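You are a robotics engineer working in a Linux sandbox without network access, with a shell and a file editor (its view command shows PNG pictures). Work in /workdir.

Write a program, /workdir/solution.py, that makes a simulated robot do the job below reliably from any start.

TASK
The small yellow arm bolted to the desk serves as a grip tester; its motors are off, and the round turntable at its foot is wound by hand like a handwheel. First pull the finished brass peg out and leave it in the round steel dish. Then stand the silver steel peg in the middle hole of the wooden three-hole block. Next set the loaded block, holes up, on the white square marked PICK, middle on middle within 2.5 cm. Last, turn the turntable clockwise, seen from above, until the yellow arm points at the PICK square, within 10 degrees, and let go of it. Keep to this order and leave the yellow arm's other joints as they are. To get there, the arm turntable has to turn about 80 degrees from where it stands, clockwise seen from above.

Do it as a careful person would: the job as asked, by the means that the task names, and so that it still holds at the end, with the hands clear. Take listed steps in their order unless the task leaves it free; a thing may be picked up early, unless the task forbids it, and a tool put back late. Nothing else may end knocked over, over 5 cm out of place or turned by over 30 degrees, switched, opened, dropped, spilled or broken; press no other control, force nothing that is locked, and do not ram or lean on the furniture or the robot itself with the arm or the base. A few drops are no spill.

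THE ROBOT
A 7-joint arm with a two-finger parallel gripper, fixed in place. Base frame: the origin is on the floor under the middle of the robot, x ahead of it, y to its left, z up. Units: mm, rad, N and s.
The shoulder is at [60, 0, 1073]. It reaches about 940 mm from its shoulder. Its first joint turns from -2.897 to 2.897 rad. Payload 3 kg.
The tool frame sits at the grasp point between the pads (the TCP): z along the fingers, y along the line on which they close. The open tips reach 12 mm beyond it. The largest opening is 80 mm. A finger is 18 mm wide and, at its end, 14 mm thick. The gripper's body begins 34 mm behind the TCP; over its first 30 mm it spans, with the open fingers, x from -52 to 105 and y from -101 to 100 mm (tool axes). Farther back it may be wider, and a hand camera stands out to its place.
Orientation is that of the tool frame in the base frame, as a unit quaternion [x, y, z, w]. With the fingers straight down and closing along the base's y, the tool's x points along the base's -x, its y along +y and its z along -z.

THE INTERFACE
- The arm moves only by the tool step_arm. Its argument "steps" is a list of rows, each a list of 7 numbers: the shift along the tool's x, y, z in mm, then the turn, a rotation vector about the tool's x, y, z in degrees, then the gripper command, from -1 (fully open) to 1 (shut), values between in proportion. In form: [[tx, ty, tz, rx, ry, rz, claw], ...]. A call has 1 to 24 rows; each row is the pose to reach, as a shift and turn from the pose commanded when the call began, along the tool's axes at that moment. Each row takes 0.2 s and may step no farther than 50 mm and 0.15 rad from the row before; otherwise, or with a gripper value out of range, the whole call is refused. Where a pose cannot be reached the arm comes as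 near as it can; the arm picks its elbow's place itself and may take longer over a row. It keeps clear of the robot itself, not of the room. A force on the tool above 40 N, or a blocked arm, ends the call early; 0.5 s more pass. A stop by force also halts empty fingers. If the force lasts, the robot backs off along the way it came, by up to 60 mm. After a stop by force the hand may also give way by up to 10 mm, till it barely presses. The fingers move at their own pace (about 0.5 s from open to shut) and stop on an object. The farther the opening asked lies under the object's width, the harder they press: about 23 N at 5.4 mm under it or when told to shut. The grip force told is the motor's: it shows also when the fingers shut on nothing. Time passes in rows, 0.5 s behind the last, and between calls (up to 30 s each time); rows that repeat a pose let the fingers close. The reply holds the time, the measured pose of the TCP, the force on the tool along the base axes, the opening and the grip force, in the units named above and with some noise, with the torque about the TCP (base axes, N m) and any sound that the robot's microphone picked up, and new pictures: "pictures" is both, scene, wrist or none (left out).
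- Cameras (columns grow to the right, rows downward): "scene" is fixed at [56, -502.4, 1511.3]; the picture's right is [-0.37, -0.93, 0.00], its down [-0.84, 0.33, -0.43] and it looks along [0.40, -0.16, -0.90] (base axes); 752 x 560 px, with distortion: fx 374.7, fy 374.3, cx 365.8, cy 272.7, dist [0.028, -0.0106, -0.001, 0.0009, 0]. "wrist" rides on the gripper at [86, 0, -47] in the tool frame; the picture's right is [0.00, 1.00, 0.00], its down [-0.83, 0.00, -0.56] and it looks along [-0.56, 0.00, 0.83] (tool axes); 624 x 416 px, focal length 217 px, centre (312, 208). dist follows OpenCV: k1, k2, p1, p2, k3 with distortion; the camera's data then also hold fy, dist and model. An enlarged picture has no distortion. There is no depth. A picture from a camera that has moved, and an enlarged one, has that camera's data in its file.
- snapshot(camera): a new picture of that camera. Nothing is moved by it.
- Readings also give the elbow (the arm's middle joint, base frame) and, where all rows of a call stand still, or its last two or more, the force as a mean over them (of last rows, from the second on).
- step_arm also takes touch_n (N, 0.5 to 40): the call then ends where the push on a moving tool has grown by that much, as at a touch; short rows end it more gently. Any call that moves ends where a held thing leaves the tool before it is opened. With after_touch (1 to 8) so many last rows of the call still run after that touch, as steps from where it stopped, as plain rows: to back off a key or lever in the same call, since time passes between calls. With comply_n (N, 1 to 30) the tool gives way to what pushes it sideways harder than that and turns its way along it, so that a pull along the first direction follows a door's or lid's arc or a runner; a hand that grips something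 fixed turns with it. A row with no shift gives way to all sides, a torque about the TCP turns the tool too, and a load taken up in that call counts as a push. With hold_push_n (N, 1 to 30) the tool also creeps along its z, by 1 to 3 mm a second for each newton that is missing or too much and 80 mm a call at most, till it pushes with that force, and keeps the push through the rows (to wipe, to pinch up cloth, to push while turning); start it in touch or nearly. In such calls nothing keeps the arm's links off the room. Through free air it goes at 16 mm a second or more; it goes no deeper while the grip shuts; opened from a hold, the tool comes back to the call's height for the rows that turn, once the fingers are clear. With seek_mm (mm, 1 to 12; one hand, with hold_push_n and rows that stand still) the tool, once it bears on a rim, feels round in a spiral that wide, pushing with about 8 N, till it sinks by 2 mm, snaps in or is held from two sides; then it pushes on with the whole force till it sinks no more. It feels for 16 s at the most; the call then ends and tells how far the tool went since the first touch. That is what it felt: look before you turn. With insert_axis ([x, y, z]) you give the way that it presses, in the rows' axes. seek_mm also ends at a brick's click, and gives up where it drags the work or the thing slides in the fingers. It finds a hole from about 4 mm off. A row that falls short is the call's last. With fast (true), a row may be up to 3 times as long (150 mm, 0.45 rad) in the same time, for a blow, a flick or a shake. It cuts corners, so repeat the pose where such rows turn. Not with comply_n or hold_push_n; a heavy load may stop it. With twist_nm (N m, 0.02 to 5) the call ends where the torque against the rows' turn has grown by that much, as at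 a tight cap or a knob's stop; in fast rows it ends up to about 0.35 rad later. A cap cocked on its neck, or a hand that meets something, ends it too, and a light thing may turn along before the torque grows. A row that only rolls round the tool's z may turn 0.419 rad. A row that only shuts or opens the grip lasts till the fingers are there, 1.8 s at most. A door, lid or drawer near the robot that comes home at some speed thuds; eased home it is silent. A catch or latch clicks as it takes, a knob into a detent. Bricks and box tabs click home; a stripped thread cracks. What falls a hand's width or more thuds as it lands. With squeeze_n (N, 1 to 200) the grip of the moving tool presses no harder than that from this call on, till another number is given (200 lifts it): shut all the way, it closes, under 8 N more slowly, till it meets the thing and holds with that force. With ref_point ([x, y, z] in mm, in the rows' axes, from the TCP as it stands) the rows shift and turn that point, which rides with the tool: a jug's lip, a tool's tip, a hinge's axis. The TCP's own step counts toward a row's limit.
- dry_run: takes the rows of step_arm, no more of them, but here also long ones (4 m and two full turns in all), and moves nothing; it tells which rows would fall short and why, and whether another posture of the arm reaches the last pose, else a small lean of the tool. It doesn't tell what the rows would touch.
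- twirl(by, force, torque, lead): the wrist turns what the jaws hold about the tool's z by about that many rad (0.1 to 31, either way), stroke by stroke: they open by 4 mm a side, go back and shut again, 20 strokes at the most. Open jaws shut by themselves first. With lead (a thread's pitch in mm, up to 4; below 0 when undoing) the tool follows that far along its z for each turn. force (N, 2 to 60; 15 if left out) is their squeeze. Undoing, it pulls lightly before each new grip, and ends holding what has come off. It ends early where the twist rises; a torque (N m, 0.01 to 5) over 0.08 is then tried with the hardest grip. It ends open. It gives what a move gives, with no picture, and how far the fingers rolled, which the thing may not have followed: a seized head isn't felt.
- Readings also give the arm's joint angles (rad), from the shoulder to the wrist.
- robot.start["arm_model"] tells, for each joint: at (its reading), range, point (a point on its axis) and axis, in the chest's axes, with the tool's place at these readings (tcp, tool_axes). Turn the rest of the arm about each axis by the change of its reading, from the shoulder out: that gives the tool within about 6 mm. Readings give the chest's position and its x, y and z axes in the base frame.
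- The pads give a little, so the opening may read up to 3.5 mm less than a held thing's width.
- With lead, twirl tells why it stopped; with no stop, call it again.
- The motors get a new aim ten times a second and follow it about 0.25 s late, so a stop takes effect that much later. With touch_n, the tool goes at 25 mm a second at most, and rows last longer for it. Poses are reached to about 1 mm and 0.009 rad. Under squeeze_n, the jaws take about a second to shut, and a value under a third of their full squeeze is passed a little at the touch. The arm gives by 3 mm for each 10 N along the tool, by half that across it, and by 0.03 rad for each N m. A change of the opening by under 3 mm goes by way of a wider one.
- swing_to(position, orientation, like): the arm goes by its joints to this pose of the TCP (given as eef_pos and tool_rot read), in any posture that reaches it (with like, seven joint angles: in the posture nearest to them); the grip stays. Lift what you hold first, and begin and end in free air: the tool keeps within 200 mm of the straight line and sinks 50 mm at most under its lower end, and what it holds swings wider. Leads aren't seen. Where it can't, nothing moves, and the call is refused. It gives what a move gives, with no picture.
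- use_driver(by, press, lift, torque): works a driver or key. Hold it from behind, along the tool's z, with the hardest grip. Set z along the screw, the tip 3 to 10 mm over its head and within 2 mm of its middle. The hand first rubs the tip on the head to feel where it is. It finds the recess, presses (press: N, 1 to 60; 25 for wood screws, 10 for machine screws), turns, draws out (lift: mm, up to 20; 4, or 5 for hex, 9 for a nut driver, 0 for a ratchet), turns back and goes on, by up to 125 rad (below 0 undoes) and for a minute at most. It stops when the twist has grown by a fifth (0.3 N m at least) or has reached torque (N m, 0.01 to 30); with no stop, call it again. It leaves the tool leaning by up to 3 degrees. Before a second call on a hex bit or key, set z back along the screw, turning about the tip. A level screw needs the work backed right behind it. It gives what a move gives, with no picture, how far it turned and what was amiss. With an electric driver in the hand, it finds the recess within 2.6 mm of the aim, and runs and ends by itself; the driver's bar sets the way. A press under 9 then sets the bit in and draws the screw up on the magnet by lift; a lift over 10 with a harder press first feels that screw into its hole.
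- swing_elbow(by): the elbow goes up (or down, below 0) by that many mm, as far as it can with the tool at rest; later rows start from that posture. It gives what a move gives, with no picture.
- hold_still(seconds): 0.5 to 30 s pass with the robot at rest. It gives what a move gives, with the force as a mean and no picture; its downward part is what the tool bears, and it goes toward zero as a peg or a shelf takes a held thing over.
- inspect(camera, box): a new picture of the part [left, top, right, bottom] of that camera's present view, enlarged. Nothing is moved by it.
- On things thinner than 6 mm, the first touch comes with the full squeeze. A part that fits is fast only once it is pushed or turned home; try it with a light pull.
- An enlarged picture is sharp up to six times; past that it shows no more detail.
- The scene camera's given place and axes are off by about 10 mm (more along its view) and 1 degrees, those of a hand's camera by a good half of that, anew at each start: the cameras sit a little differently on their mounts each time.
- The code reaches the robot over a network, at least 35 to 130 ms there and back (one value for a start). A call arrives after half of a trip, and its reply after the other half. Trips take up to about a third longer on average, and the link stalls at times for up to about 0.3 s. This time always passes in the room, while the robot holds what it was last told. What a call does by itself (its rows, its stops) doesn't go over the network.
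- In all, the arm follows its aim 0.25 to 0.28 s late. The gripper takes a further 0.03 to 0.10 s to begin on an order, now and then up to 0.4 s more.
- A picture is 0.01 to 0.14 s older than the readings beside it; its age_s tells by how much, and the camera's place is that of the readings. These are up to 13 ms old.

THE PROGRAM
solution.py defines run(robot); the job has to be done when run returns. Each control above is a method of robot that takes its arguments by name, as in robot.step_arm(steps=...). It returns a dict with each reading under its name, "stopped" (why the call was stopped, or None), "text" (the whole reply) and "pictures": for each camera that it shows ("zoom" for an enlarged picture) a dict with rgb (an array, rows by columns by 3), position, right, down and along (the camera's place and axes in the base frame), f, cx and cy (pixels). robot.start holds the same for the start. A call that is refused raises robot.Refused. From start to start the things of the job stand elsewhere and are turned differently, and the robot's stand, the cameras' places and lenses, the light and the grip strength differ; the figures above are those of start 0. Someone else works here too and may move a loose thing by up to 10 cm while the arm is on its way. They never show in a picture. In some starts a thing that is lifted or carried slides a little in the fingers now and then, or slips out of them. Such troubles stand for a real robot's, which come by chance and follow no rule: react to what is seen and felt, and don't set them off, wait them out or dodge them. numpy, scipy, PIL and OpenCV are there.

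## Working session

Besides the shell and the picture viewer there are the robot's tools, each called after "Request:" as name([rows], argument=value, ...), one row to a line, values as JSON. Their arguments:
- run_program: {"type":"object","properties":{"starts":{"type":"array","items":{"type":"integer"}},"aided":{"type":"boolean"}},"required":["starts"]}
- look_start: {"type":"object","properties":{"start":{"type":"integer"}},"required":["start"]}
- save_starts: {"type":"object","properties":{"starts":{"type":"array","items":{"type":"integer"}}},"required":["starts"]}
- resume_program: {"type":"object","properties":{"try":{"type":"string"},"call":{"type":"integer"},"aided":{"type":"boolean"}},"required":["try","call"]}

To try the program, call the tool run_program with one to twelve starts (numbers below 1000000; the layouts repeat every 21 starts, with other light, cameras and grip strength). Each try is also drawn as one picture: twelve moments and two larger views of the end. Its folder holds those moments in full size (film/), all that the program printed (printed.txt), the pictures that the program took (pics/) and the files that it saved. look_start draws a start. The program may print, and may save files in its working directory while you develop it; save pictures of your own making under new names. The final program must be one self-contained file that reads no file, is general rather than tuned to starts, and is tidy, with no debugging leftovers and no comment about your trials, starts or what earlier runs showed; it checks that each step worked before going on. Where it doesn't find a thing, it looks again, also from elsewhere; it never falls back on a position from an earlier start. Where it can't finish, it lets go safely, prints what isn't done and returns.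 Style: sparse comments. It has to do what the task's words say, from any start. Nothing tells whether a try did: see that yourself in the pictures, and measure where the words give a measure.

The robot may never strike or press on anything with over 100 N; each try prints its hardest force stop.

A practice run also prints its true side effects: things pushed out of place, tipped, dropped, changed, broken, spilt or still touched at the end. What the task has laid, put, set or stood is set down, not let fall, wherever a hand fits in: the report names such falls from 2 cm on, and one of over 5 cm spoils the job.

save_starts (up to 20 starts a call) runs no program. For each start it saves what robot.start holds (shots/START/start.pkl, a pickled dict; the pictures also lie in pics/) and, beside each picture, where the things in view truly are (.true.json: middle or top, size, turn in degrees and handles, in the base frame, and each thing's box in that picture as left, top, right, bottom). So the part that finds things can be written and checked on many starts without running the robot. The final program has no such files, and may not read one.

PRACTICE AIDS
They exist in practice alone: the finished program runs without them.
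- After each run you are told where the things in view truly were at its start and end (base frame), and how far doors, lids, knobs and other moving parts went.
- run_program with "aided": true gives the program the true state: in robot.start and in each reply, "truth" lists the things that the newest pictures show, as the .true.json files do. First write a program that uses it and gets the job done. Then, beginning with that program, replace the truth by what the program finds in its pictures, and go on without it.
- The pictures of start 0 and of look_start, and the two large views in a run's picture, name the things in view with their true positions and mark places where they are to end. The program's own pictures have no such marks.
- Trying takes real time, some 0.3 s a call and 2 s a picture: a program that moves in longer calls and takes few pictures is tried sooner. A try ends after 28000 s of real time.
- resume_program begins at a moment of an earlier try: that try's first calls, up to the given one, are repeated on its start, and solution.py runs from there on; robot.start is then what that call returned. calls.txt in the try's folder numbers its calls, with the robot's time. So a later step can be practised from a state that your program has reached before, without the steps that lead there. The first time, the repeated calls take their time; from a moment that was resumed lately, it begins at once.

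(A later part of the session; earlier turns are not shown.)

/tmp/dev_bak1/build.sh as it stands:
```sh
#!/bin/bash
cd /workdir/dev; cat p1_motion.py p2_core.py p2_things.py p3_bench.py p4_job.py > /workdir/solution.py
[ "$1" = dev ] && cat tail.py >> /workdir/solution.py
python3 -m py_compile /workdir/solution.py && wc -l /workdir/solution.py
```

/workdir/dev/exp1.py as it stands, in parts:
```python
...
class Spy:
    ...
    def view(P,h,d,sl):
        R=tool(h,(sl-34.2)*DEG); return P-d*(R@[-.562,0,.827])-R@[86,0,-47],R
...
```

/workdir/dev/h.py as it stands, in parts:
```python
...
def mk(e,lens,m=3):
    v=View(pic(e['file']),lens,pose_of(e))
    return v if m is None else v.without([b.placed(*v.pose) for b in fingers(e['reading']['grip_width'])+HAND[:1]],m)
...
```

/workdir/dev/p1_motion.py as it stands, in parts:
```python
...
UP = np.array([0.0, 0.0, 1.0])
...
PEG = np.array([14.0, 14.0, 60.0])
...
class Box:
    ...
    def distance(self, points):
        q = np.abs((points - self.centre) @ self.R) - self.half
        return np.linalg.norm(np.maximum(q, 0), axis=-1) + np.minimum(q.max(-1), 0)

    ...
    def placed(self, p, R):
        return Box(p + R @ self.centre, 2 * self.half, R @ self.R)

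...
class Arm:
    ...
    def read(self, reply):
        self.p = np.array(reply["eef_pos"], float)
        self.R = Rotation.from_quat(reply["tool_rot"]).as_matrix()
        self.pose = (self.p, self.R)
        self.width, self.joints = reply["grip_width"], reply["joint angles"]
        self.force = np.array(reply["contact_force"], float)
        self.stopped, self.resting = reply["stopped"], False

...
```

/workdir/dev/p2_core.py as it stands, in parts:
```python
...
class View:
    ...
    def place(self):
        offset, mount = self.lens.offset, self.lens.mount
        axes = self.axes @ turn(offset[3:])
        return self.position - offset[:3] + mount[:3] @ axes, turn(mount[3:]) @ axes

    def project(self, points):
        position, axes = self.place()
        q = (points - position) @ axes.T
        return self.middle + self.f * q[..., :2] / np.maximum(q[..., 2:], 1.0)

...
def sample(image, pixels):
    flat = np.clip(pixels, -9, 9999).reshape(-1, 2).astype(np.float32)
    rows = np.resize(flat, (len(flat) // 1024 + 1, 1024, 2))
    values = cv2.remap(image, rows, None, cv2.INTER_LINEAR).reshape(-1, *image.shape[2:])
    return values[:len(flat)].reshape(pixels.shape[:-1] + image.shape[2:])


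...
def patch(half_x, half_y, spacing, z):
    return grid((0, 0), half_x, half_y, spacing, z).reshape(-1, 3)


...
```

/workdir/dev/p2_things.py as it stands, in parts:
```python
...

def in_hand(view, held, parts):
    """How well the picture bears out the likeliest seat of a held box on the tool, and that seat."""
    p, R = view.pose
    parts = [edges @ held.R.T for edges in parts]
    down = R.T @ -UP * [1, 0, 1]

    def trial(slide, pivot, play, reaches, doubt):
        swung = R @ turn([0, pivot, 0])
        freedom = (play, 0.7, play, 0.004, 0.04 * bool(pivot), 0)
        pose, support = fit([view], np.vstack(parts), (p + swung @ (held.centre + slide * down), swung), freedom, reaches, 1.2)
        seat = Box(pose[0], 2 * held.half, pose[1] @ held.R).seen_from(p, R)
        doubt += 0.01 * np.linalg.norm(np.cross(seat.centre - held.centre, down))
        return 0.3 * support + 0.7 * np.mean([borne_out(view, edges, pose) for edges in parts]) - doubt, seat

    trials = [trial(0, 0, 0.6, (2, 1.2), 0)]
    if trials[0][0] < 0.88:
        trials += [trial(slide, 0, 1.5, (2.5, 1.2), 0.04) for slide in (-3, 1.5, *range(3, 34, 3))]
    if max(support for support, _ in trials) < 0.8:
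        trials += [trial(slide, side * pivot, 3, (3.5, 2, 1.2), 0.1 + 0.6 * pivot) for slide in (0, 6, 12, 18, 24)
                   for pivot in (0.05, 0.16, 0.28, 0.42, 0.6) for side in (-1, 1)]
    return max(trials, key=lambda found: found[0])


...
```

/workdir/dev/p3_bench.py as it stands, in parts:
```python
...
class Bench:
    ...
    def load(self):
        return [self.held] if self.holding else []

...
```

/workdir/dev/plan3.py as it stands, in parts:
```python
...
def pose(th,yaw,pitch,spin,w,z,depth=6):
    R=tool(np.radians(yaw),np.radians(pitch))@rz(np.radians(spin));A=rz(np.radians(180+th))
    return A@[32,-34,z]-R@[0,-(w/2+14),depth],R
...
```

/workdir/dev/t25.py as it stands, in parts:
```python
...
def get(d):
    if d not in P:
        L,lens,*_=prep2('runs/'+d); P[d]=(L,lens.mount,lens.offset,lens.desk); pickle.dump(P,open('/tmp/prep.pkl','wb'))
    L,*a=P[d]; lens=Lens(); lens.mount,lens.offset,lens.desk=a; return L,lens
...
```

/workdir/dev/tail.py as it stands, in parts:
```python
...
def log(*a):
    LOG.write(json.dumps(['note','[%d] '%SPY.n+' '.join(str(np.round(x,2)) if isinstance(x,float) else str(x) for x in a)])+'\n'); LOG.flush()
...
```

View /tmp/a.png

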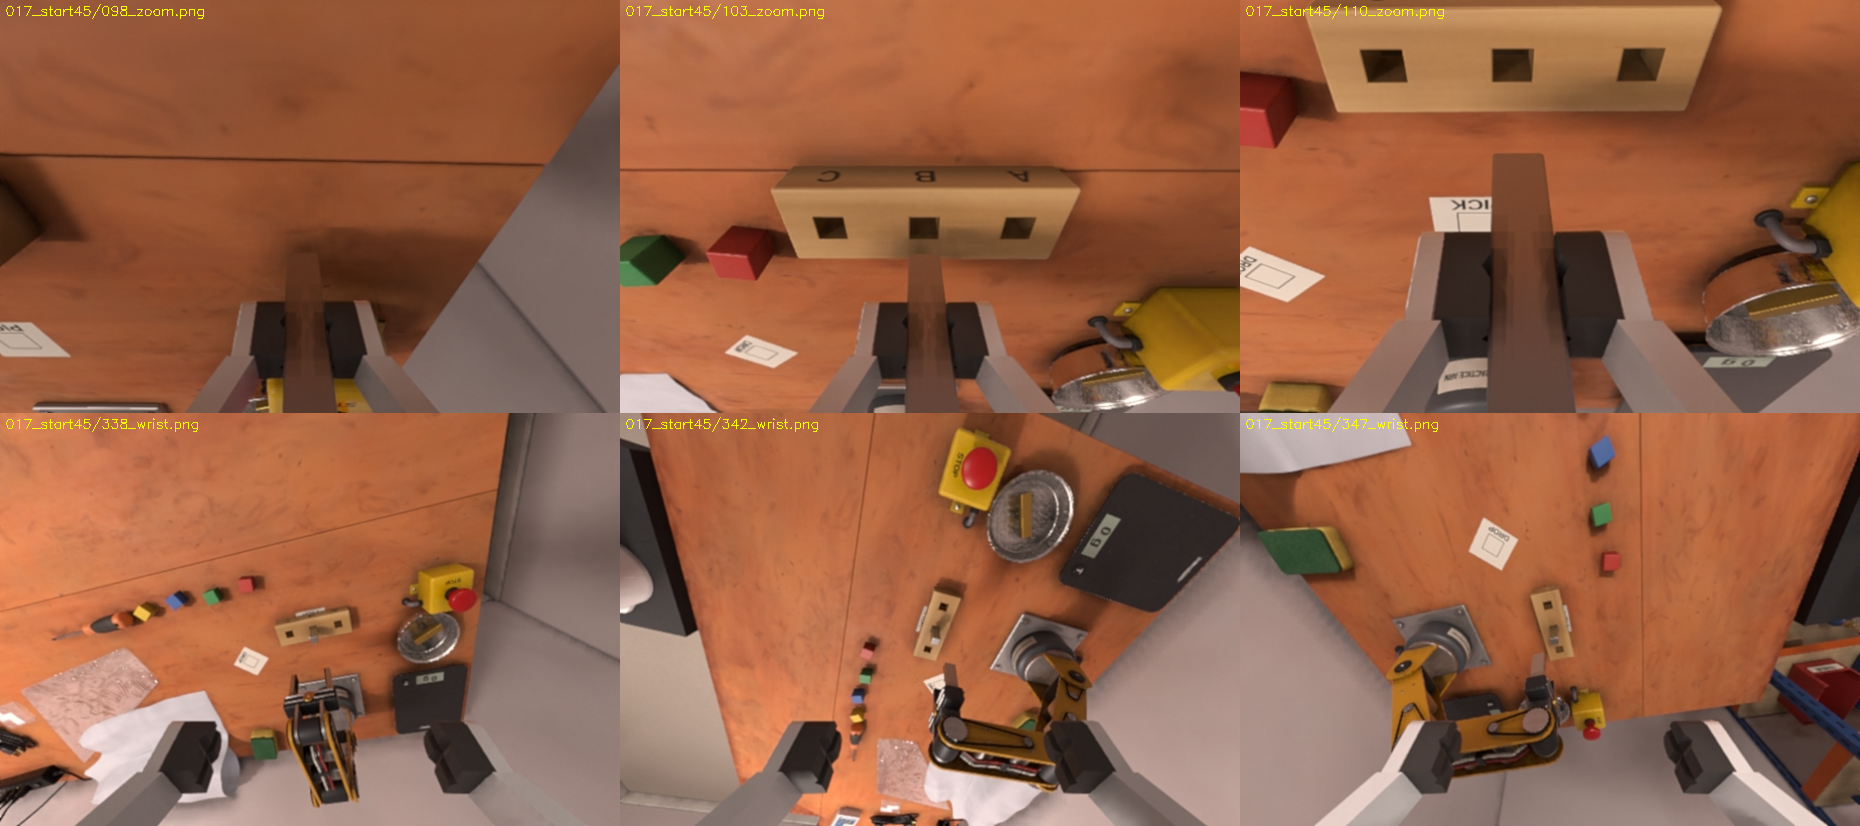

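View /workdir/runs/017_start45/film.png

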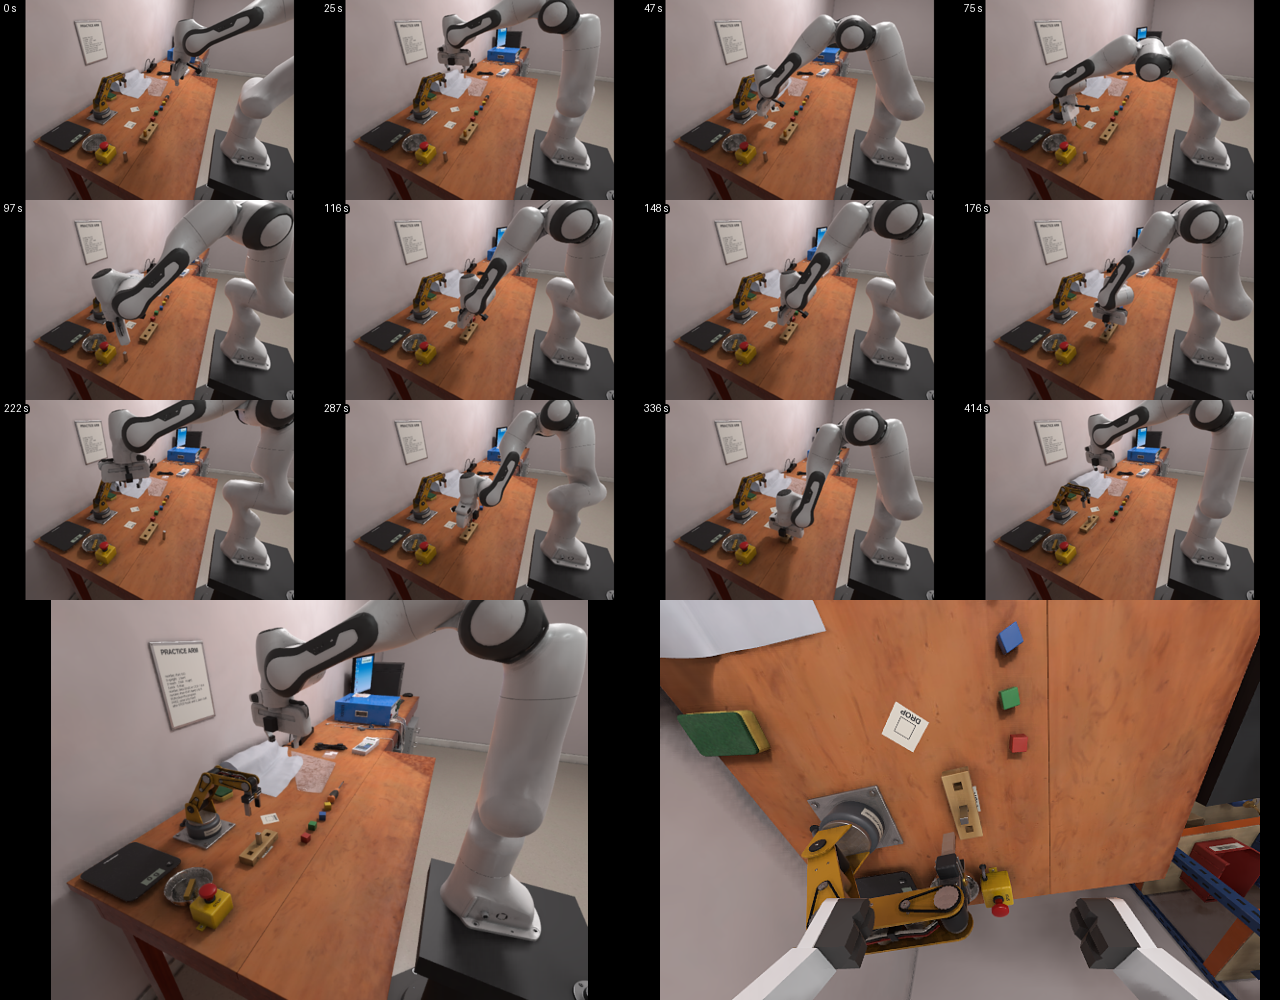

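```bash
cd /workdir; ls runs/017_start45 runs/017_start45/film; tail -5 runs/017_start45/calls.txt | cut -c1-200; python3 - <<'EOF'
import json
for s in (45,44):
  last=None
  for l in open(f'runs/017_start{s}/log.jsonl'):
    r=json.loads(l)
    if r[0]!='note' and 'arm turntable' in r[4]:
        n=r[4]['arm turntable'].get('now')
        if n!=last: print(s,r[1],r[0],n); last=n
EOF
```

```text
runs/017_start45:
calls.txt
film
film.png
log.jsonl
pics
printed.txt
solution.py
stock172.json
stock19.json
stock308.json
stock31.json

runs/017_start45/film:
00_0s.png
01_25s.png
02_47s.png
03_75s.png
04_97s.png
05_116s.png
06_148s.png
07_176s.png
08_222s.png
09_287s.png
10_336s.png
11_414s.png
304 407.6 s dry_run
305 412.2 s step_arm
306 413.4 s step_arm
307 414.1 s step_arm
308 414.2 s snapshot
45 1 swing_to 80.0
44 1 swing_to 80.0
44 142 step_arm 79.8
44 143 step_arm 69.3
44 144 step_arm 62.6
44 145 step_arm 55.9
44 146 step_arm 49.3
44 147 step_arm 46.3
44 148 step_arm 38.6
44 149 step_arm 29.8
44 150 step_arm 23.7
44 151 step_arm 16.6
44 152 step_arm 10.9
44 153 step_arm 3.7
44 154 step_arm 2.5
44 155 step_arm 2.4
```

```bash
cd /workdir; cat > /tmp/e.py <<'EOF'
import sys; sys.path.insert(0,'dev'); from sub import sub
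sub('dev/p2_things.py',[('''def in_hand(view, held, parts):''','''def blemish(view, peg):
    """The sharpest step along the middle of the peg's side, which is smooth if the peg is really there."""
    sight = (view.place()[0] - peg.centre) @ peg.R
    line = np.c_[np.full(35, np.sign(sight[0]) * PEG[0] / 2), np.zeros(35), np.linspace(-26, 26, 35)]
    pixels = view.project((line[:, None] + patch(0, 2, 1, 0)) @ peg.R.T + peg.centre)
    shades = sample(view.logs, pixels).mean(1)[sample(view.open, pixels).min(1) > 0.99]
    return np.linalg.norm(shades[2:] - shades[:-2], axis=1).max(initial=0) if abs(sight[0]) > 20 else 0.1


def in_hand(view, held, parts):'''),
('''        doubt += 0.01 * np.linalg.norm(np.cross(seat.centre - held.centre, down))
''','''        doubt += 0.01 * np.linalg.norm(np.cross(seat.centre - held.centre, down)) + (seat.distance(np.array([0, 0, 4])) > 8)
        if len(parts) > 1:
            doubt += np.clip(blemish(view, seat.placed(p, R)) - 0.1, 0, 0.25)
'''),
])
EOF
python3 /tmp/e.py; python3 dev/mkhand.py; cat > dev/t30.py <<'EOF'
exec(open('dev/t25.py').read().split("if __name__")[0])
C=pickle.load(open('/tmp/hand.pkl','rb')); B=[]
for c in C:
    if np.abs(c['c0']-c['true']).max()>3: continue
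    L,lens=get(c['run']); v=mk(c['e'],lens,None); down=v.pose[1].T@-UP*[1,0,1]
    b=[blemish(v,Box(c['c0']+s*down,PEG,c['R0']).placed(*v.pose)) for s in (0,8,20,-8,-20)]; B.append(b)
    if b[0]>0.1: print(c['run'],c['call'],c['name'],np.round(b,2))
print(np.percentile(B,[10,25,50,75,90],axis=0))
EOF
python3 dev/t30.py
```

```text
179
013_start21 50 brass peg [0.12 1.13 1.54 1.9  1.89]
013_start21 85 steel peg [0.13 0.11 0.23 0.46 0.48]
013_start23 49 brass peg [0.12 1.48 1.62 1.96 1.93]
013_start23 53 brass peg [0.11 0.1  0.11 0.73 1.45]
013_start23 82 steel peg [0.14 0.17 0.25 0.46 0.53]
013_start23 86 steel peg [0.12 0.19 1.53 0.46 0.64]
013_start24 49 brass peg [0.17 1.5  2.21 2.03 2.05]
013_start24 89 steel peg [0.1  2.55 2.57 0.46 2.61]
013_start27 83 steel peg [0.13 0.15 0.27 0.14 0.14]
013_start34 49 brass peg [0.12 1.86 2.08 1.76 1.77]
013_start34 53 brass peg [0.11 0.12 0.07 0.83 0.81]
013_start34 84 steel peg [0.1  0.41 1.42 0.63 0.72]
015_start10 48 brass peg [0.12 1.49 2.61 1.95 1.94]
015_start11 48 brass peg [0.12 1.18 2.05 1.9  1.89]
015_start11 52 brass peg [0.12 0.1  0.11 0.72 0.79]
015_start11 81 steel peg [0.1  0.15 0.32 0.42 0.79]
015_start12 47 brass peg [0.15 0.88 0.79 1.79 1.81]
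015_start12 87 brass peg [0.17 0.95 0.94 0.42 0.45]
015_start12 92 brass peg [0.44 0.95 1.66 1.45 1.53]
015_start14 49 brass peg [0.11 1.21 1.45 2.01 2.02]
015_start14 194 steel peg [0.15 0.37 0.39 0.12 0.14]
015_start14 203 steel peg [0.12 1.51 1.54 0.1  0.11]
015_start14 208 steel peg [0.12 1.38 1.46 0.13 0.12]
015_start14 216 steel peg [0.11 1.66 1.68 0.09 0.1 ]
015_start14 224 steel peg [0.11 1.71 1.5  0.11 0.11]
015_start9 50 brass peg [0.15 1.58 2.47 1.96 1.96]
015_start9 167 steel peg [0.15 0.89 0.73 0.7  0.1 ]
015_start9 203 steel peg [0.18 0.98 0.79 1.   0.1 ]
015_start9 244 steel peg [0.3  0.81 0.61 1.48 0.1 ]
015_start9 271 steel peg [0.11 0.47 0.46 1.05 0.88]
015_start9 280 steel peg [0.13 3.23 3.38 0.43 2.17]
016_start11 149 steel peg [0.1  0.59 0.83 1.04 0.98]
016_start15 49 brass peg [0.15 1.08 1.15 1.85 1.87]
016_start17 50 brass peg [0.13 1.17 2.68 1.82 1.76]
016_start17 90 steel peg [0.11 2.97 2.73 0.48 2.53]
016_start17 98 steel peg [0.11 2.52 2.52 0.26 1.69]
016_start18 49 brass peg [0.17 1.51 3.63 0.82 1.75]
016_start18 53 brass peg [0.11 0.11 0.65 0.81 0.85]
016_start19 92 steel peg [0.11 2.5  2.66 1.5  1.19]
016_start20 47 brass peg [0.13 0.87 0.95 1.78 1.79]
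016_start7 49 brass peg [0.16 1.07 2.51 1.93 1.91]
016_start7 229 steel peg [0.14 0.97 0.96 1.25 1.29]
016_start7 270 steel peg [0.13 0.75 0.85 1.64 1.64]
016_start9 50 brass peg [0.12 1.87 3.39 1.77 1.65]
016_start9 57 brass peg [0.12 0.29 0.77 1.41 1.33]
017_start42 82 steel peg [0.14 0.15 0.2  0.27 0.42]
017_start42 86 steel peg [0.13 0.7  1.77 0.29 0.48]
017_start43 49 brass peg [0.17 1.08 2.15 1.86 1.85]
017_start43 81 steel peg [0.12 0.23 0.21 0.46 0.49]
017_start43 90 steel peg [0.11 2.83 2.89 0.45 0.45]
017_start44 50 brass peg [0.12 1.68 3.42 0.78 2.11]
017_start44 55 brass peg [0.12 0.09 0.08 0.76 0.77]
017_start45 81 steel peg [0.22 0.3  0.3  0.19 0.2 ]
017_start45 85 steel peg [0.2  0.21 1.42 0.2  0.2 ]
017_start45 130 steel peg [0.34 1.6  0.76 0.1  0.1 ]
017_start45 134 steel peg [0.14 0.58 0.58 0.73 1.22]
017_start45 155 steel peg [0.12 0.27 0.29 0.11 0.12]
017_start45 215 steel peg [0.12 2.56 2.62 0.12 0.06]
017_start45 223 steel peg [0.13 2.28 2.32 0.14 0.06]
017_start46 49 brass peg [0.17 1.29 2.18 1.94 1.95]
017_start47 90 steel peg [0.1  1.88 2.36 0.5  0.68]
017_start48 47 brass peg [0.12 1.16 2.61 1.85 1.86]
017_start49 55 brass peg [0.12 1.2  2.45 1.85 1.84]
017_start50 48 brass peg [0.17 0.92 0.94 1.85 1.8 ]
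017_start50 52 brass peg [0.15 0.11 0.73 0.62 0.95]
017_start50 106 steel peg [0.16 0.15 0.16 0.39 0.52]
017_start50 110 steel peg [0.12 0.54 1.52 0.57 0.71]
[[0.06 0.09 0.1  0.13 0.1 ]
 [0.07 0.16 0.29 0.45 0.52]
 [0.09 0.57 1.   0.66 0.74]
 [0.12 1.49 2.16 1.12 1.51]
 [0.15 2.5  2.92 1.85 1.9 ]]
```

```bash
cd /workdir; ls; ls dev; wc -l dev/p*.py; cat dev/build.sh
```

```text
__pycache__
dev
pics
runs
shots
solution.py
start0
a.png
b.png
base0.py
build.sh
data.py
exp1.py
exp2.py
h.py
ih1.py
ih2.py
ih3.py
joints.py
layouts.py
map.py
mkarm.py
mkhand.py
mkheld.py
notes.py
o1.txt
o2.txt
old
p1_motion.py
p2_core.py
p2_things.py
p3_aided.py
p3_bench.py
p4_job.py
panda.py
plan2.py
plan3.py
plan_tt.py
scen.py
sheet.py
sheet0.png
sheet1.png
sheet2.png
sheet3.png
show.py
spy.py
sub.py
t1.py
t10.py
t11.py
t12.py
t13.py
t14.py
t15.py
t16.py
t17.py
t18.py
t19.py
t2.py
t20.py
t21.py
t22.py
t23.py
t24.py
t25.py
t26.py
t27.py
t28.py
t29.py
t3.py
t30.py
t4.py
t5.py
t6.py
t7.py
t8.py
t9.py
tail.py
trace.py
tri.py
   279 dev/p1_motion.py
   310 dev/p2_core.py
   164 dev/p2_things.py
   172 dev/p3_aided.py
   399 dev/p3_bench.py
   416 dev/p4_job.py
    35 dev/panda.py
    56 dev/plan2.py
    30 dev/plan3.py
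    51 dev/plan_tt.py
  1912 total
#!/bin/bash
cd /workdir/dev; cat p1_motion.py p2_core.py p2_things.py p3_bench.py p4_job.py > /workdir/solution.py
[ -n "$1" ] && cat tail.py >> /workdir/solution.py
[ "$1" = scen ] && cat scen.py >> /workdir/solution.py
python3 -m py_compile /workdir/solution.py && wc -l /workdir/solution.py
```

```bash
cd /workdir; cat dev/p1_motion.py; cat dev/p2_core.py
```

```text
"""Brass peg into the dish, steel peg into the block, block onto PICK, yellow arm turned to PICK."""
import copy
import itertools

import cv2
import numpy as np
from scipy import ndimage
from scipy.optimize import least_squares
from scipy.spatial.transform import Rotation

DEG = np.pi / 180
UP = np.array([0.0, 0.0, 1.0])
SHOULDER = np.array([60.0, 0.0, 1073.0])

# Sizes in mm.
UPPER_ARM, FOREARM, WRIST, FLANGE = 327.0, 393.0, 88.0, 207.0
DESK = 760.0
PEG = np.array([14.0, 14.0, 60.0])
BLOCK = np.array([150.0, 50.0, 26.0])
HOLE, HOLE_PITCH, HOLE_DEPTH = 16.0, 50.0, 20.0
BLOCK_TOP = DESK + BLOCK[2]
DISH_RADIUS, DISH_RIM, DISH_FLOOR = 59.0, DESK + 34, DESK + 11
KNOB_RADIUS, KNOB_TOP = 21.0, DESK + 83
STICKER = 60.0


class Retry(Exception):
    """The step in hand did not work; look again and start it over."""


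class GiveUp(Exception):
    """The job cannot be finished."""


# ---------------------------------------------------------------- geometry

def turn(vector):
    return Rotation.from_rotvec(vector).as_matrix()


def turn_of(matrix):
    return Rotation.from_matrix(matrix).as_rotvec()


def rz(angle):
    c, s = np.cos(angle), np.sin(angle)
    return np.array([[c, -s, 0], [s, c, 0], [0, 0, 1]])


def wrap(angle, period=2 * np.pi):
    return (angle + period / 2) % period - period / 2


def azimuth(vector):
    return np.arctan2(vector[1], vector[0])


def at(point, z):
    return np.array([point[0], point[1], z], float)


def apart(a, b):
    return np.hypot(a[0] - b[0], a[1] - b[1])


def tool(heading, lean=0.0):
    """Fingers down, the camera looking toward `heading`, the fingers leaning that way by `lean`."""
    return rz(heading) @ turn([0, -lean, 0]) @ np.diag([-1.0, 1.0, -1.0])


def tilt_and_heading(p, R):
    """Splits an orientation; the heading is unwrapped into the range of the last joint."""
    axis = np.cross(-UP, R[:, 2])
    sine = np.linalg.norm(axis)
    tilt = axis * np.arctan2(sine, -R[2, 2]) / max(sine, 1e-9)
    middle = azimuth(p - FLANGE * R[:, 2] - SHOULDER) + 45 * DEG
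    return tilt, middle + wrap(azimuth(-(turn(-tilt) @ R)[:, 0]) - middle)


def blend(a, b, shares):
    (tilt_a, head_a), (tilt_b, head_b) = tilt_and_heading(*a), tilt_and_heading(*b)
    return [(a[0] + s * (b[0] - a[0]), turn(tilt_a + s * (tilt_b - tilt_a)) @ tool(head_a + s * (head_b - head_a)))
            for s in shares]


def between(a, b, step, turn_step=0.13):
    """Evenly spaced poses after pose a, up to pose b."""
    turns = [R for _, R in blend(a, b, np.linspace(0, 1, 7))]
    swing = 6 * max(np.linalg.norm(turn_of(first.T @ second)) for first, second in zip(turns, turns[1:]))
    count = int(np.ceil(max(np.linalg.norm(b[0] - a[0]) / step, swing / turn_step, 1)))
    return blend(a, b, np.arange(1, count + 1) / count)


def chain(poses, step, turn_step=0.13):
    return [pose for a, b in zip(poses, poses[1:]) for pose in between(a, b, step, turn_step)]


def raised(pose, by):
    return pose[0] + by * UP, pose[1]


def same(a, b):
    return np.linalg.norm(a[0] - b[0]) < 1 and np.abs(a[1] - b[1]).max() < 0.005


def within_reach(p, R):
    flange = p - FLANGE * R[:, 2] - SHOULDER
    outward = flange - R[:, 2] * (flange @ R[:, 2])
    stretch = np.linalg.norm(flange - WRIST * outward / np.linalg.norm(outward))
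    twist = tilt_and_heading(p, R)[1] - azimuth(flange)
    return 225 < stretch < 706 and -108 * DEG < twist < 198 * DEG


def strain(p, R):
    """Grows as the wrist gets straight, where the arm is apt to swing its elbow round."""
    flange = p - FLANGE * R[:, 2] - SHOULDER
    left = rz(azimuth(flange))[:, 1]
    wrist = flange - WRIST * np.cross(R[:, 2], left)
    stretch = np.linalg.norm(wrist)
    dip = np.arccos(np.clip((stretch ** 2 + FOREARM ** 2 - UPPER_ARM ** 2) / (2 * FOREARM * stretch), -1, 1))
    forearm = turn((dip + 0.21) * left) @ wrist / stretch
    bend = np.arctan2(R[:, 2] @ np.cross(left, forearm), R[:, 2] @ forearm) + abs(R[:, 2] @ left)
    return 50 * max(0, 0.45 - bend)


def swing_between(a, b):
    return abs(tilt_and_heading(*a)[1] - tilt_and_heading(*b)[1])


class Box:
    def __init__(self, centre, size, R=np.eye(3)):
        self.centre, self.half, self.R = np.array(centre, float), np.array(size, float) / 2, R

    def distance(self, points):
        q = np.abs((points - self.centre) @ self.R) - self.half
        return np.linalg.norm(np.maximum(q, 0), axis=-1) + np.minimum(q.max(-1), 0)

    def corners(self):
        return np.array(list(itertools.product((-1, 1), repeat=3))) * self.half @ self.R.T + self.centre

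    def surface(self, spacing=6.0):
        axes = [np.linspace(-h, h, int(2 * h / spacing) + 2) for h in self.half]
        grid = np.stack(np.meshgrid(*axes), -1).reshape(-1, 3)
        return grid[(np.abs(grid) >= self.half - 1e-6).any(1)] @ self.R.T + self.centre

    def foot(self):
        return self.corners()[:, 2].min()

    def top(self):
        return self.corners()[:, 2].max()

    def grown(self, margin):
        return Box(self.centre, 2 * (self.half + margin), self.R)

    def placed(self, p, R):
        return Box(p + R @ self.centre, 2 * self.half, R @ self.R)

    def seen_from(self, p, R):
        return Box((self.centre - p) @ R, 2 * self.half, R.T @ self.R)


def ring(centre, radius, z, count=60):
    angles = np.arange(count) * 2 * np.pi / count
    return np.c_[centre[0] + radius * np.cos(angles), centre[1] + radius * np.sin(angles), np.full(count, z)]


HAND = [Box([0, 0, -49], [44, 202, 30]), Box([0, 0, -82], [64, 204, 36]), Box([-36, 0, -64], [32, 36, 52]),
        Box([94, 0, -58], [28, 28, 28], turn([0, -34 * DEG, 0])), Box([60, 0, -80], [76, 12, 14], turn([0, -30 * DEG, 0])),
        Box([0, 0, -130], [90, 180, 60]), Box([0, 0, -225], [110, 110, 130])]


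def fingers(opening):
    return [box for side in (-1, 1) for box in (Box([0, side * (opening / 2 + 7), 1], [18, 14, 22]),
                                                Box([0, side * (opening / 2 + 16), -22], [20, 22, 24]))]


def clearance(pose, boxes, points, floor=True):
    """Least distance from boxes that ride on the tool to the points and to the desk."""
    p, R = pose
    near = (points[np.linalg.norm(points - p + 60 * R[:, 2], axis=1) < 240] - p) @ R
    gaps = [box.distance(near).min() for box in boxes if len(near)]
    if floor:
        gaps += [p[2] + R[2] @ box.centre - np.abs(R[2] @ box.R) @ box.half - DESK for box in boxes]
    return min(gaps, default=np.inf)


# ---------------------------------------------------------------- motion

class Arm:
    def __init__(self, robot):
        self.robot = robot
        self.read(robot.start)
        self.aim = self.pose
        self.claw = -1.0 if self.width > 75 else 1.0

    def read(self, reply):
        self.p = np.array(reply["eef_pos"], float)
        self.R = Rotation.from_quat(reply["tool_rot"]).as_matrix()
        self.pose = (self.p, self.R)
        self.width, self.joints = reply["grip_width"], reply["joint angles"]
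        self.force = np.array(reply["contact_force"], float)
        self.stopped, self.resting = reply["stopped"], False

    def rows(self, poses):
        (p0, R0), rows, last = self.aim, [], np.zeros(3)
        for p, R in poses:
            short = turn_of(R0.T @ R)
            long = short * (1 - 2 * np.pi / max(np.linalg.norm(short), 1e-9))
            last = short if np.linalg.norm(short - last) <= np.linalg.norm(long - last) else long
            rows.append([float(v) for v in (*((p - p0) @ R0), *last / DEG, self.claw)])
        return rows

    def step(self, poses, **options):
        """Runs the poses; False if the arm was stopped on the way."""
        for first in range(0, len(poses), 20):
            part = poses[first:first + 20]
            self.read(self.robot.step_arm(steps=self.rows(part), **options))
            self.aim = self.pose if self.stopped else part[-1]
            if self.stopped:
                return False
        return True

    def go(self, *poses, step=45.0, turn_step=0.13):
        """A move through free air."""
        if not self.step(chain([self.aim, *poses], step, turn_step)):
            raise Retry(f"a move was stopped: {self.stopped}")
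        p, R = self.aim
        if np.linalg.norm(self.p - p) > 8:
            self.aim = self.pose
            raise Retry("the arm fell short of a pose")
        self.aim = ((p + self.p) / 2, turn(turn_of(self.R @ R.T) / 2) @ R)

    def rest(self):
        self.resting = self.resting or self.step([self.aim])

    def offset(self, pose):
        """The aim that brings the measured pose to `pose`."""
        return self.aim[0] + pose[0] - self.p, pose[1] @ self.R.T @ self.aim[1]

    def settle(self, pose, tolerance=0.4, tries=4):
        for attempt in range(tries):
            if apart(self.p, pose[0]) < tolerance and abs(self.p[2] - pose[0][2]) < 2:
                break
            gain = 1.0 if attempt == 0 else 0.6
            p, R = self.offset(pose)
            self.step(between(self.aim, (self.aim[0] + gain * (p - self.aim[0]), R if attempt == 0 else self.aim[1]), 10))

    def feel(self, shift, force, step=3.0):
        """Moves by `shift` or until a touch; True on a touch."""
        return not self.step(between(self.aim, (self.aim[0] + shift, self.aim[1]), step), touch_n=force)

    def set_opening(self, opening):
        """Takes effect with the next move."""
        self.claw = float(np.clip(1 - opening / 40, -1, 1))

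    def grip(self, opening):
        self.set_opening(opening)
        self.step([self.aim] * 4)

    def can_follow(self, *poses):
        path = chain([self.aim, *poses], 150, 0.6)
        reply = self.robot.dry_run(steps=self.rows(path[-24:]))
        return "would fall short: row" not in reply["text"]

    def plain(self):
        """Whether the elbow is up and neither the shoulder nor the wrist is turned over."""
        return abs(self.joints[2]) < 1.1 and abs(self.joints[4]) < 1.4 and self.joints[5] > 0.1

    def swing(self, pose):
        """Goes to the pose by the joints, into the plain elbow-up posture."""
        bearing = azimuth(pose[0] - SHOULDER)
        like = [bearing, 0.0, 0.0, 2.0, 0.0, 1.2, bearing - tilt_and_heading(*pose)[1]]
        try:
            self.read(self.robot.swing_to(position=pose[0].tolist(), like=[float(q) for q in like],
                                          orientation=Rotation.from_matrix(pose[1]).as_quat().tolist()))
            self.aim = self.pose
        except self.robot.Refused:
            self.go(pose)



# ---------------------------------------------------------------- pictures

CAMERA, CAMERA_TILT = np.array([86.0, 0.0, -47.0]), 34.2 * DEG
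CAMERA_AXES = rz(-np.pi / 2) @ turn([0, CAMERA_TILT, 0])

# Hues as log(red / green) and log(green / blue) after white balance, and their spreads.
HUES = {"desk": (0.43, 0.35, 0.11, 0.15), "grey": (0.04, 0.0, 0.12, 0.11), "wood": (0.2, 0.33, 0.075, 0.12),
        "brass": (0.27, 0.78, 0.16, 0.2), "yellow": (0.3, 1.45, 0.2, 0.45), "red": (1.35, -0.05, 0.35, 0.25)}


def looking_at(point, heading, distance, slant):
    """The tool pose whose camera looks at the point, `slant` off the vertical."""
    R = tool(heading, slant - CAMERA_TILT)
    return point - R @ (CAMERA + distance * CAMERA_AXES[2]), R


class Lens:
    """What is learnt about the hand camera: how it sits on its mount, and how it shows the desk."""

    def __init__(self):
        self.mount, self.offset, self.offsets = np.zeros(6), np.zeros(6), []
        self.desk = np.log([180.0, 115.0, 80.0])

    def balance(self, views):
        logs = np.vstack([view.logs.reshape(-1, 3) for view in views])
        red, blue = logs[:, 0] - logs[:, 1], logs[:, 1] - logs[:, 2]
        orange = (red > 0.22) & (red < 0.85) & (blue > 0.12) & (blue < 0.75) & (logs[:, 0] > 4) & (logs[:, 0] < 5.53)
        if orange.mean() > 0.02:
            self.desk = np.median(logs[orange, 1]) + np.array([np.median(red[orange]), 0, -np.median(blue[orange])])
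        for view in views:
            view.maps.clear()


class View:
    """A picture of the hand camera, taken with the tool at `pose`."""

    def __init__(self, picture, lens, pose):
        self.lens, self.pose, self.maps = lens, pose, {}
        self.logs = np.log(np.asarray(picture["rgb"], np.float32) + 4)
        self.open = np.ones(self.logs.shape[:2], np.float32)
        self.f, self.middle = picture["f"], np.array([picture["cx"], picture["cy"]]) - 0.5
        self.position = np.array(picture["position"], float)
        self.axes = np.array([picture[key] for key in ("right", "down", "along")], float)
        lens.offsets.append(np.r_[self.position - pose[0] - pose[1] @ CAMERA, turn_of(self.axes.T @ CAMERA_AXES @ pose[1].T)])

    def cover(self, boxes):
        """The pixels that these boxes fill."""
        mask = np.zeros(self.open.shape, np.uint8)
        position, axes = self.place()
        for box in boxes:
            points = box.corners() if ((box.corners() - position) @ axes[2]).min() > 5 else box.surface()
            points = points[(points - position) @ axes[2] > 5]
            if len(points):
                pixels = 8 * self.project(points).clip(-9999, 9999)
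                cv2.fillConvexPoly(mask, cv2.convexHull(pixels.astype(np.int32)), 1, shift=3)
        return mask > 0

    def without(self, boxes, margin=0.0):
        """The same picture less what these boxes hide."""
        view = copy.copy(self)
        view.open = self.open * ~self.cover([box.grown(margin) for box in boxes])
        return view

    def place(self):
        offset, mount = self.lens.offset, self.lens.mount
        axes = self.axes @ turn(offset[3:])
        return self.position - offset[:3] + mount[:3] @ axes, turn(mount[3:]) @ axes

    def project(self, points):
        position, axes = self.place()
        q = (points - position) @ axes.T
        return self.middle + self.f * q[..., :2] / np.maximum(q[..., 2:], 1.0)

    def map(self, kind):
        """How well each pixel answers to a kind of surface, from 0 to 1."""
        if kind not in self.maps:
            logs = self.logs - self.lens.desk
            if kind.startswith("not "):
                fits = 1 - self.map(kind[4:])
            elif kind == "steel":
                fits = self.map("grey") * np.clip(3 * logs[..., 1] + 2.2, 0, 1)
            elif kind == "white":
                fits = self.map("grey") * np.clip(4 * logs[..., 1], 0, 1)
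            else:
                red, blue, red_spread, blue_spread = HUES[kind]
                off = (((logs[..., 0] - logs[..., 1] + HUES["desk"][0] - red) / red_spread) ** 2 +
                       ((logs[..., 1] - logs[..., 2] + HUES["desk"][1] - blue) / blue_spread) ** 2)
                fits = 1 / (1 + (off / 2) ** 3)
            self.maps[kind] = fits.astype(np.float32)
        return self.maps[kind]


def sample(image, pixels):
    flat = np.clip(pixels, -9, 9999).reshape(-1, 2).astype(np.float32)
    rows = np.resize(flat, (len(flat) // 1024 + 1, 1024, 2))
    values = cv2.remap(image, rows, None, cv2.INTER_LINEAR).reshape(-1, *image.shape[2:])
    return values[:len(flat)].reshape(pixels.shape[:-1] + image.shape[2:])


def answers(view, kind, places, offsets):
    """For each place and each offset from it, the answer to `kind` and whether the picture shows that point."""
    position, axes = view.place()
    places, offsets = np.float32((places - position) @ axes.T), np.float32(offsets @ axes.T)
    x, y, z = (places[:, None, k] + offsets[:, k] for k in range(3))
    scale = np.float32(view.f) / np.maximum(z, 1)
    pixels = [(v * scale + np.float32(middle)).clip(-9, 9999) for v, middle in zip((x, y), view.middle)]
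    shown = cv2.remap(view.open, *pixels, cv2.INTER_LINEAR) > 0.99
    return shown * cv2.remap(view.map(kind), *pixels, cv2.INTER_LINEAR), shown


def share(views, kind, cells):
    """For each cell of a grid, the summed answers to `kind` and the number of views that show it."""
    return np.sum([answers(view, kind, cells[:, 0], cells[0] - cells[0, 0]) for view in views], axis=0)


def grid(centre, half_x, half_y, spacing, z=0.0):
    x, y = (np.linspace(-h, h, int(round(2 * h / spacing)) + 1) for h in (half_x, half_y))
    return np.stack(np.meshgrid(x + centre[0], y + centre[1], [z]), -1)[:, :, 0]


def patch(half_x, half_y, spacing, z):
    return grid((0, 0), half_x, half_y, spacing, z).reshape(-1, 3)


def frame(half_x, half_y, spacing, z):
    points = patch(half_x, half_y, spacing, z)
    return points[(np.abs(points[:, :2]) > [half_x - 0.1, half_y - 0.1]).any(1)]


def likeness(views, looks, places, yaw):
    """How well a thing's coloured parts, given as (kind, points), are borne out at these places, and how well they show."""
    total = weight = np.zeros(len(places))
    for view in views:
        sight = view.position - places - looks[0][1].mean(0)
        score, shown = 1.0, np.clip(5 * sight[:, 2] / np.linalg.norm(sight, axis=1) - 1.4, 0, 1)
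        for kind, points in looks:
            fits, seen = (part.mean(1) for part in answers(view, kind, places, points @ rz(yaw).T))
            score, shown = score * fits / np.maximum(seen, 1e-6), np.minimum(shown, seen)
        total, weight = total + score * shown ** 2, weight + shown ** 2
    return total / np.maximum(weight, 0.6 * min(len(views), 2)), weight


def search(views, looks, centre, span, spacing, yaws=(0.0,), count=1, within=None):
    """The likeliest places on the level of `centre`, as (score, place, yaw)."""
    kind, points = looks[0]
    places = grid(centre, span, span, spacing, centre[2])
    keep = within.distance(places) < 0 if within else np.ones(places.shape[:2], bool)
    if keep.sum() > 400:
        total, seen = share(views, kind, places + points[:, 2].mean() * UP)
        keep &= ndimage.gaussian_filter(total / np.maximum(seen, 1), np.ptp(points[:, :2], axis=0).min() / spacing / 3) > 0.25
    places = places[keep][::keep.sum() // 30000 + 1]
    if not len(places):
        return []
    if len(places) > 1000:
        trial = np.max([likeness(views, looks, places, yaw)[0] for yaw in yaws[::len(yaws) // 4 + 1]], axis=0)
        places = places[np.argsort(-trial)[:1000]]
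    scores = np.array([likeness(views, looks, places, yaw)[0] for yaw in yaws])
    found = []
    while len(found) < count and scores.max() > 0.03:
        i, j = np.unravel_index(scores.argmax(), scores.shape)
        found.append((scores[i, j], places[j], yaws[i]))
        scores[:, np.linalg.norm(places - places[j], axis=1) < max(np.ptp(points[:, :2], axis=0).max() / 2, 25)] = 0
    return found


def desk_outline(views, centre):
    """A box round the part of the desk that the pictures show."""
    cells = grid(centre, 700, 700, 5, DESK)
    total, seen = share(views, "desk", cells)
    bare = ndimage.binary_opening(ndimage.binary_closing(total > 0.45 * seen, iterations=2), iterations=3)
    labels, count = ndimage.label(bare)
    if not count:
        return Box(at(centre, DESK), [1400, 1400, 400])
    middle, size, angle = cv2.minAreaRect(cells[labels == np.argmax(np.bincount(labels[bare]))][:, :2].astype(np.float32))
    return Box(at(middle, DESK), [size[0] + 20, size[1] + 20, 400], rz(angle * DEG))


def outline(corners, normal=UP, other=None, counts=(3, 8)):
    """Short pieces of edge along a path, each as its ends and the normals of the faces that meet in it."""
    pieces = []
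    for a, b in zip(corners, corners[1:]):
        length = np.linalg.norm(b - a)
        trim = min(1.5 / length, 0.1)
        marks = a + np.linspace(trim, 1 - trim, int(np.clip(length / 12, *counts)) + 1)[:, None] * (b - a)
        pieces += [[start, end, normal, normal if other is None else other] for start, end in zip(marks, marks[1:])]
    return np.array(pieces)


def square(centre, side):
    return outline(centre + side / 2 * np.array([[1, 1, 0], [-1, 1, 0], [-1, -1, 0], [1, -1, 0], [1, 1, 0]]))


def box_edges(size):
    axes, pieces = np.eye(3), []
    for k, i, j in itertools.product(range(3), (-1, 1), (-1, 1)):
        first, second = i * axes[k - 1], j * axes[k - 2]
        pieces.append(outline([(first + second + s * axes[k]) * size / 2 for s in (-1, 1)], first, second))
    return np.vstack(pieces)


def trace(view, edges, pose, reach):
    """Looks across each visible piece of edge for the sharpest step, `reach` mm to both sides."""
    p, R = pose
    ends = edges[:, :2] @ R.T + p
    sight = view.place()[0] - ends.mean(1)
    distance = np.linalg.norm(sight, axis=1)
    a, b = view.project(ends).transpose(1, 0, 2)
    length = np.linalg.norm(b - a, axis=1)
    across = (b - a)[:, ::-1] * [1, -1] / np.maximum(length, 1e-6)[:, None]
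    scale = view.f / -(sight @ view.place()[1][2]).clip(None, -1)
    half = int(np.clip(np.median(scale) * reach, 2, 60)) + 2
    steps = np.arange(-half, half + 0.1, 0.5)
    along = a[:, None] + np.linspace(0, 1, 9)[:, None] * (b - a)[:, None]
    pixels = along[:, None] + steps[:, None, None] * across[:, None, None]
    facing = np.einsum("nkd,nd->nk", edges[:, 2:] @ R.T, sight).max(1) > 0.04 * distance
    shown = facing & (length > 1.5) & (sample(view.open, pixels[:, ::len(steps) // 2]).min((1, 2)) > 0.99)
    profile = sample(view.logs, pixels[shown]).mean(2)
    slope = np.linalg.norm(ndimage.gaussian_filter1d(profile, 2.0, axis=1, order=1, mode="nearest"), axis=2) * 2
    peak = (slope[:, 1:-1] >= slope[:, :-2]) & (slope[:, 1:-1] >= slope[:, 2:])
    best = (peak * np.sqrt(slope[:, 1:-1]) * np.exp(-(steps[1:-1] / half) ** 2)).argmax(1) + 1
    left, top, right = (slope[np.arange(len(best)), best + k] for k in (-1, 0, 1))
    shift = steps[best] + 0.25 * np.clip((right - left) / np.maximum(2 * top - left - right, 1e-9), -1, 1)
    across = across[shown]
    return dict(view=view, middle=edges[shown, :2].mean(1), across=across, weight=np.clip(top / 0.025 - 0.3, 0, 1),
                level=((a + b)[shown] / 2 * across).sum(1) + shift, unit=np.maximum(0.4 * scale[shown], 0.7))


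def fit(views, edges, pose, freedom, reaches, tolerance=1.7):
    """Draws a thing's edges onto the pictures. `freedom` is how far it may shift and turn in its own axes.

    Returns the pose and the share of the visible edges that the pictures bear out."""
    freedom = np.array(freedom, float)
    free = freedom > 0

    def moved(values):
        change = np.zeros(6)
        change[free] = values * freedom[free]
        return pose[0] + pose[1] @ change[:3], pose[1] @ turn(change[3:])

    def misses(values):
        p, R = moved(values)
        return np.concatenate([((t["view"].project(t["middle"] @ R.T + p) * t["across"]).sum(1) - t["level"]) / t["unit"]
                               for t in traces])

    values = np.zeros(free.sum())
    for reach in reaches:
        traces = [trace(view, edges, moved(values), reach) for view in views]
        weight = np.concatenate([t["weight"] for t in traces])
        if len(weight) < 6:
            return pose, 0.0
        values = least_squares(lambda v: np.r_[weight * np.arcsinh(misses(v) * 3 / reach), v], values,
                               loss="cauchy", f_scale=1.5, max_nfev=25).x
    return moved(values), float(np.mean(weight / (1 + (misses(values) / tolerance) ** 4)))


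def borne_out(view, edges, pose):
    """The share of these edges that the picture shows at this very pose; a half if they are out of sight."""
    t = trace(view, edges, pose, 1.2)
    miss = ((view.project(t["middle"] @ pose[1].T + pose[0]) * t["across"]).sum(1) - t["level"]) / t["unit"]
    return np.mean(t["weight"] / (1 + (miss / 1.2) ** 4)) if len(miss) else 0.5


def read_word(view, pose, words=("PICK", "DROP")):
    """Which word stands at one of the sticker's four sides."""
    best = (0.45, None)
    for quarter in range(4):
        strip = grid((0, -22), 24, 6.5, 0.25)[::-1] @ (pose[1] @ rz(quarter * np.pi / 2)).T + pose[0]
        grey = sample(view.logs, view.project(strip))[..., 1]
        ink = (ndimage.grey_closing(grey, 21) - grey > 0.45).astype(np.uint8)
        if cv2.morphologyEx(ink, cv2.MORPH_OPEN, np.ones((3, 3))).mean() < 0.05:
            continue
        for word in words:
            written = cv2.putText(np.zeros((100, 300), np.uint8), word, (10, 80), cv2.FONT_HERSHEY_SIMPLEX, 2.5, 1, 9)
            small = []
            for image in (ink, written):
                x, y, w, h = cv2.boundingRect(cv2.morphologyEx(image, cv2.MORPH_OPEN, np.ones((3, 3))))
                crop = image[y:y + h + 1, x:x + w + 1].astype(np.float32)
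                small.append(cv2.GaussianBlur(cv2.resize(crop, (64, 20)), (0, 0), 1.5))
            best = max(best, (cv2.matchTemplate(*small, cv2.TM_CCOEFF_NORMED)[0, 0], word), key=lambda pair: pair[0])
    return best[1]


class Sighting:
    """Where a sticker's corners lie in one picture, in the order that they have at `yaw`."""

    def __init__(self, view, sticker, yaw):
        quarters = round((yaw - azimuth(sticker.R[:, 0])) / (np.pi / 2))
        self.view, self.sticker = view, Box(sticker.centre, 2 * sticker.half, sticker.R @ rz(quarters * np.pi / 2))
        self.pixels = view.project(patch(STICKER / 2, STICKER / 2, STICKER, 0) @ self.sticker.R.T + sticker.centre)
        self.scale = np.sqrt(200 * np.linalg.norm(sticker.centre - view.position)) / view.f


def calibrate(lens, sightings):
    """Sets the camera's mount so that all pictures of one sticker agree. Returns its middle and the miss in mm."""
    corners = patch(STICKER / 2, STICKER / 2, STICKER, 0)
    start = sightings[0].sticker
    lens.offset = np.median(lens.offsets, axis=0)

    def misses(values):
        lens.mount = values[:6] * [1, 1, 1, DEG, DEG, DEG]
        points = at(values[6:], DESK + 0.2) + values[9] * corners @ rz(values[8]).T
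        off = [(s.view.project(points) - s.pixels).ravel() * s.scale for s in sightings]
        return np.r_[np.concatenate(off), 0.15 * values[:6] / [6, 6, 6, 0.7, 0.7, 0.7], 60 * (values[9] - 1)]

    values = least_squares(misses, np.r_[np.zeros(6), start.centre[:2], azimuth(start.R[:, 0]), 1]).x
    values = least_squares(misses, values, loss="soft_l1", f_scale=0.3).x
    miss = float(np.sqrt(np.mean(misses(values)[:-7] ** 2)))
    return Box(at(values[6:], DESK), 2 * start.half, rz(values[8])), miss
```

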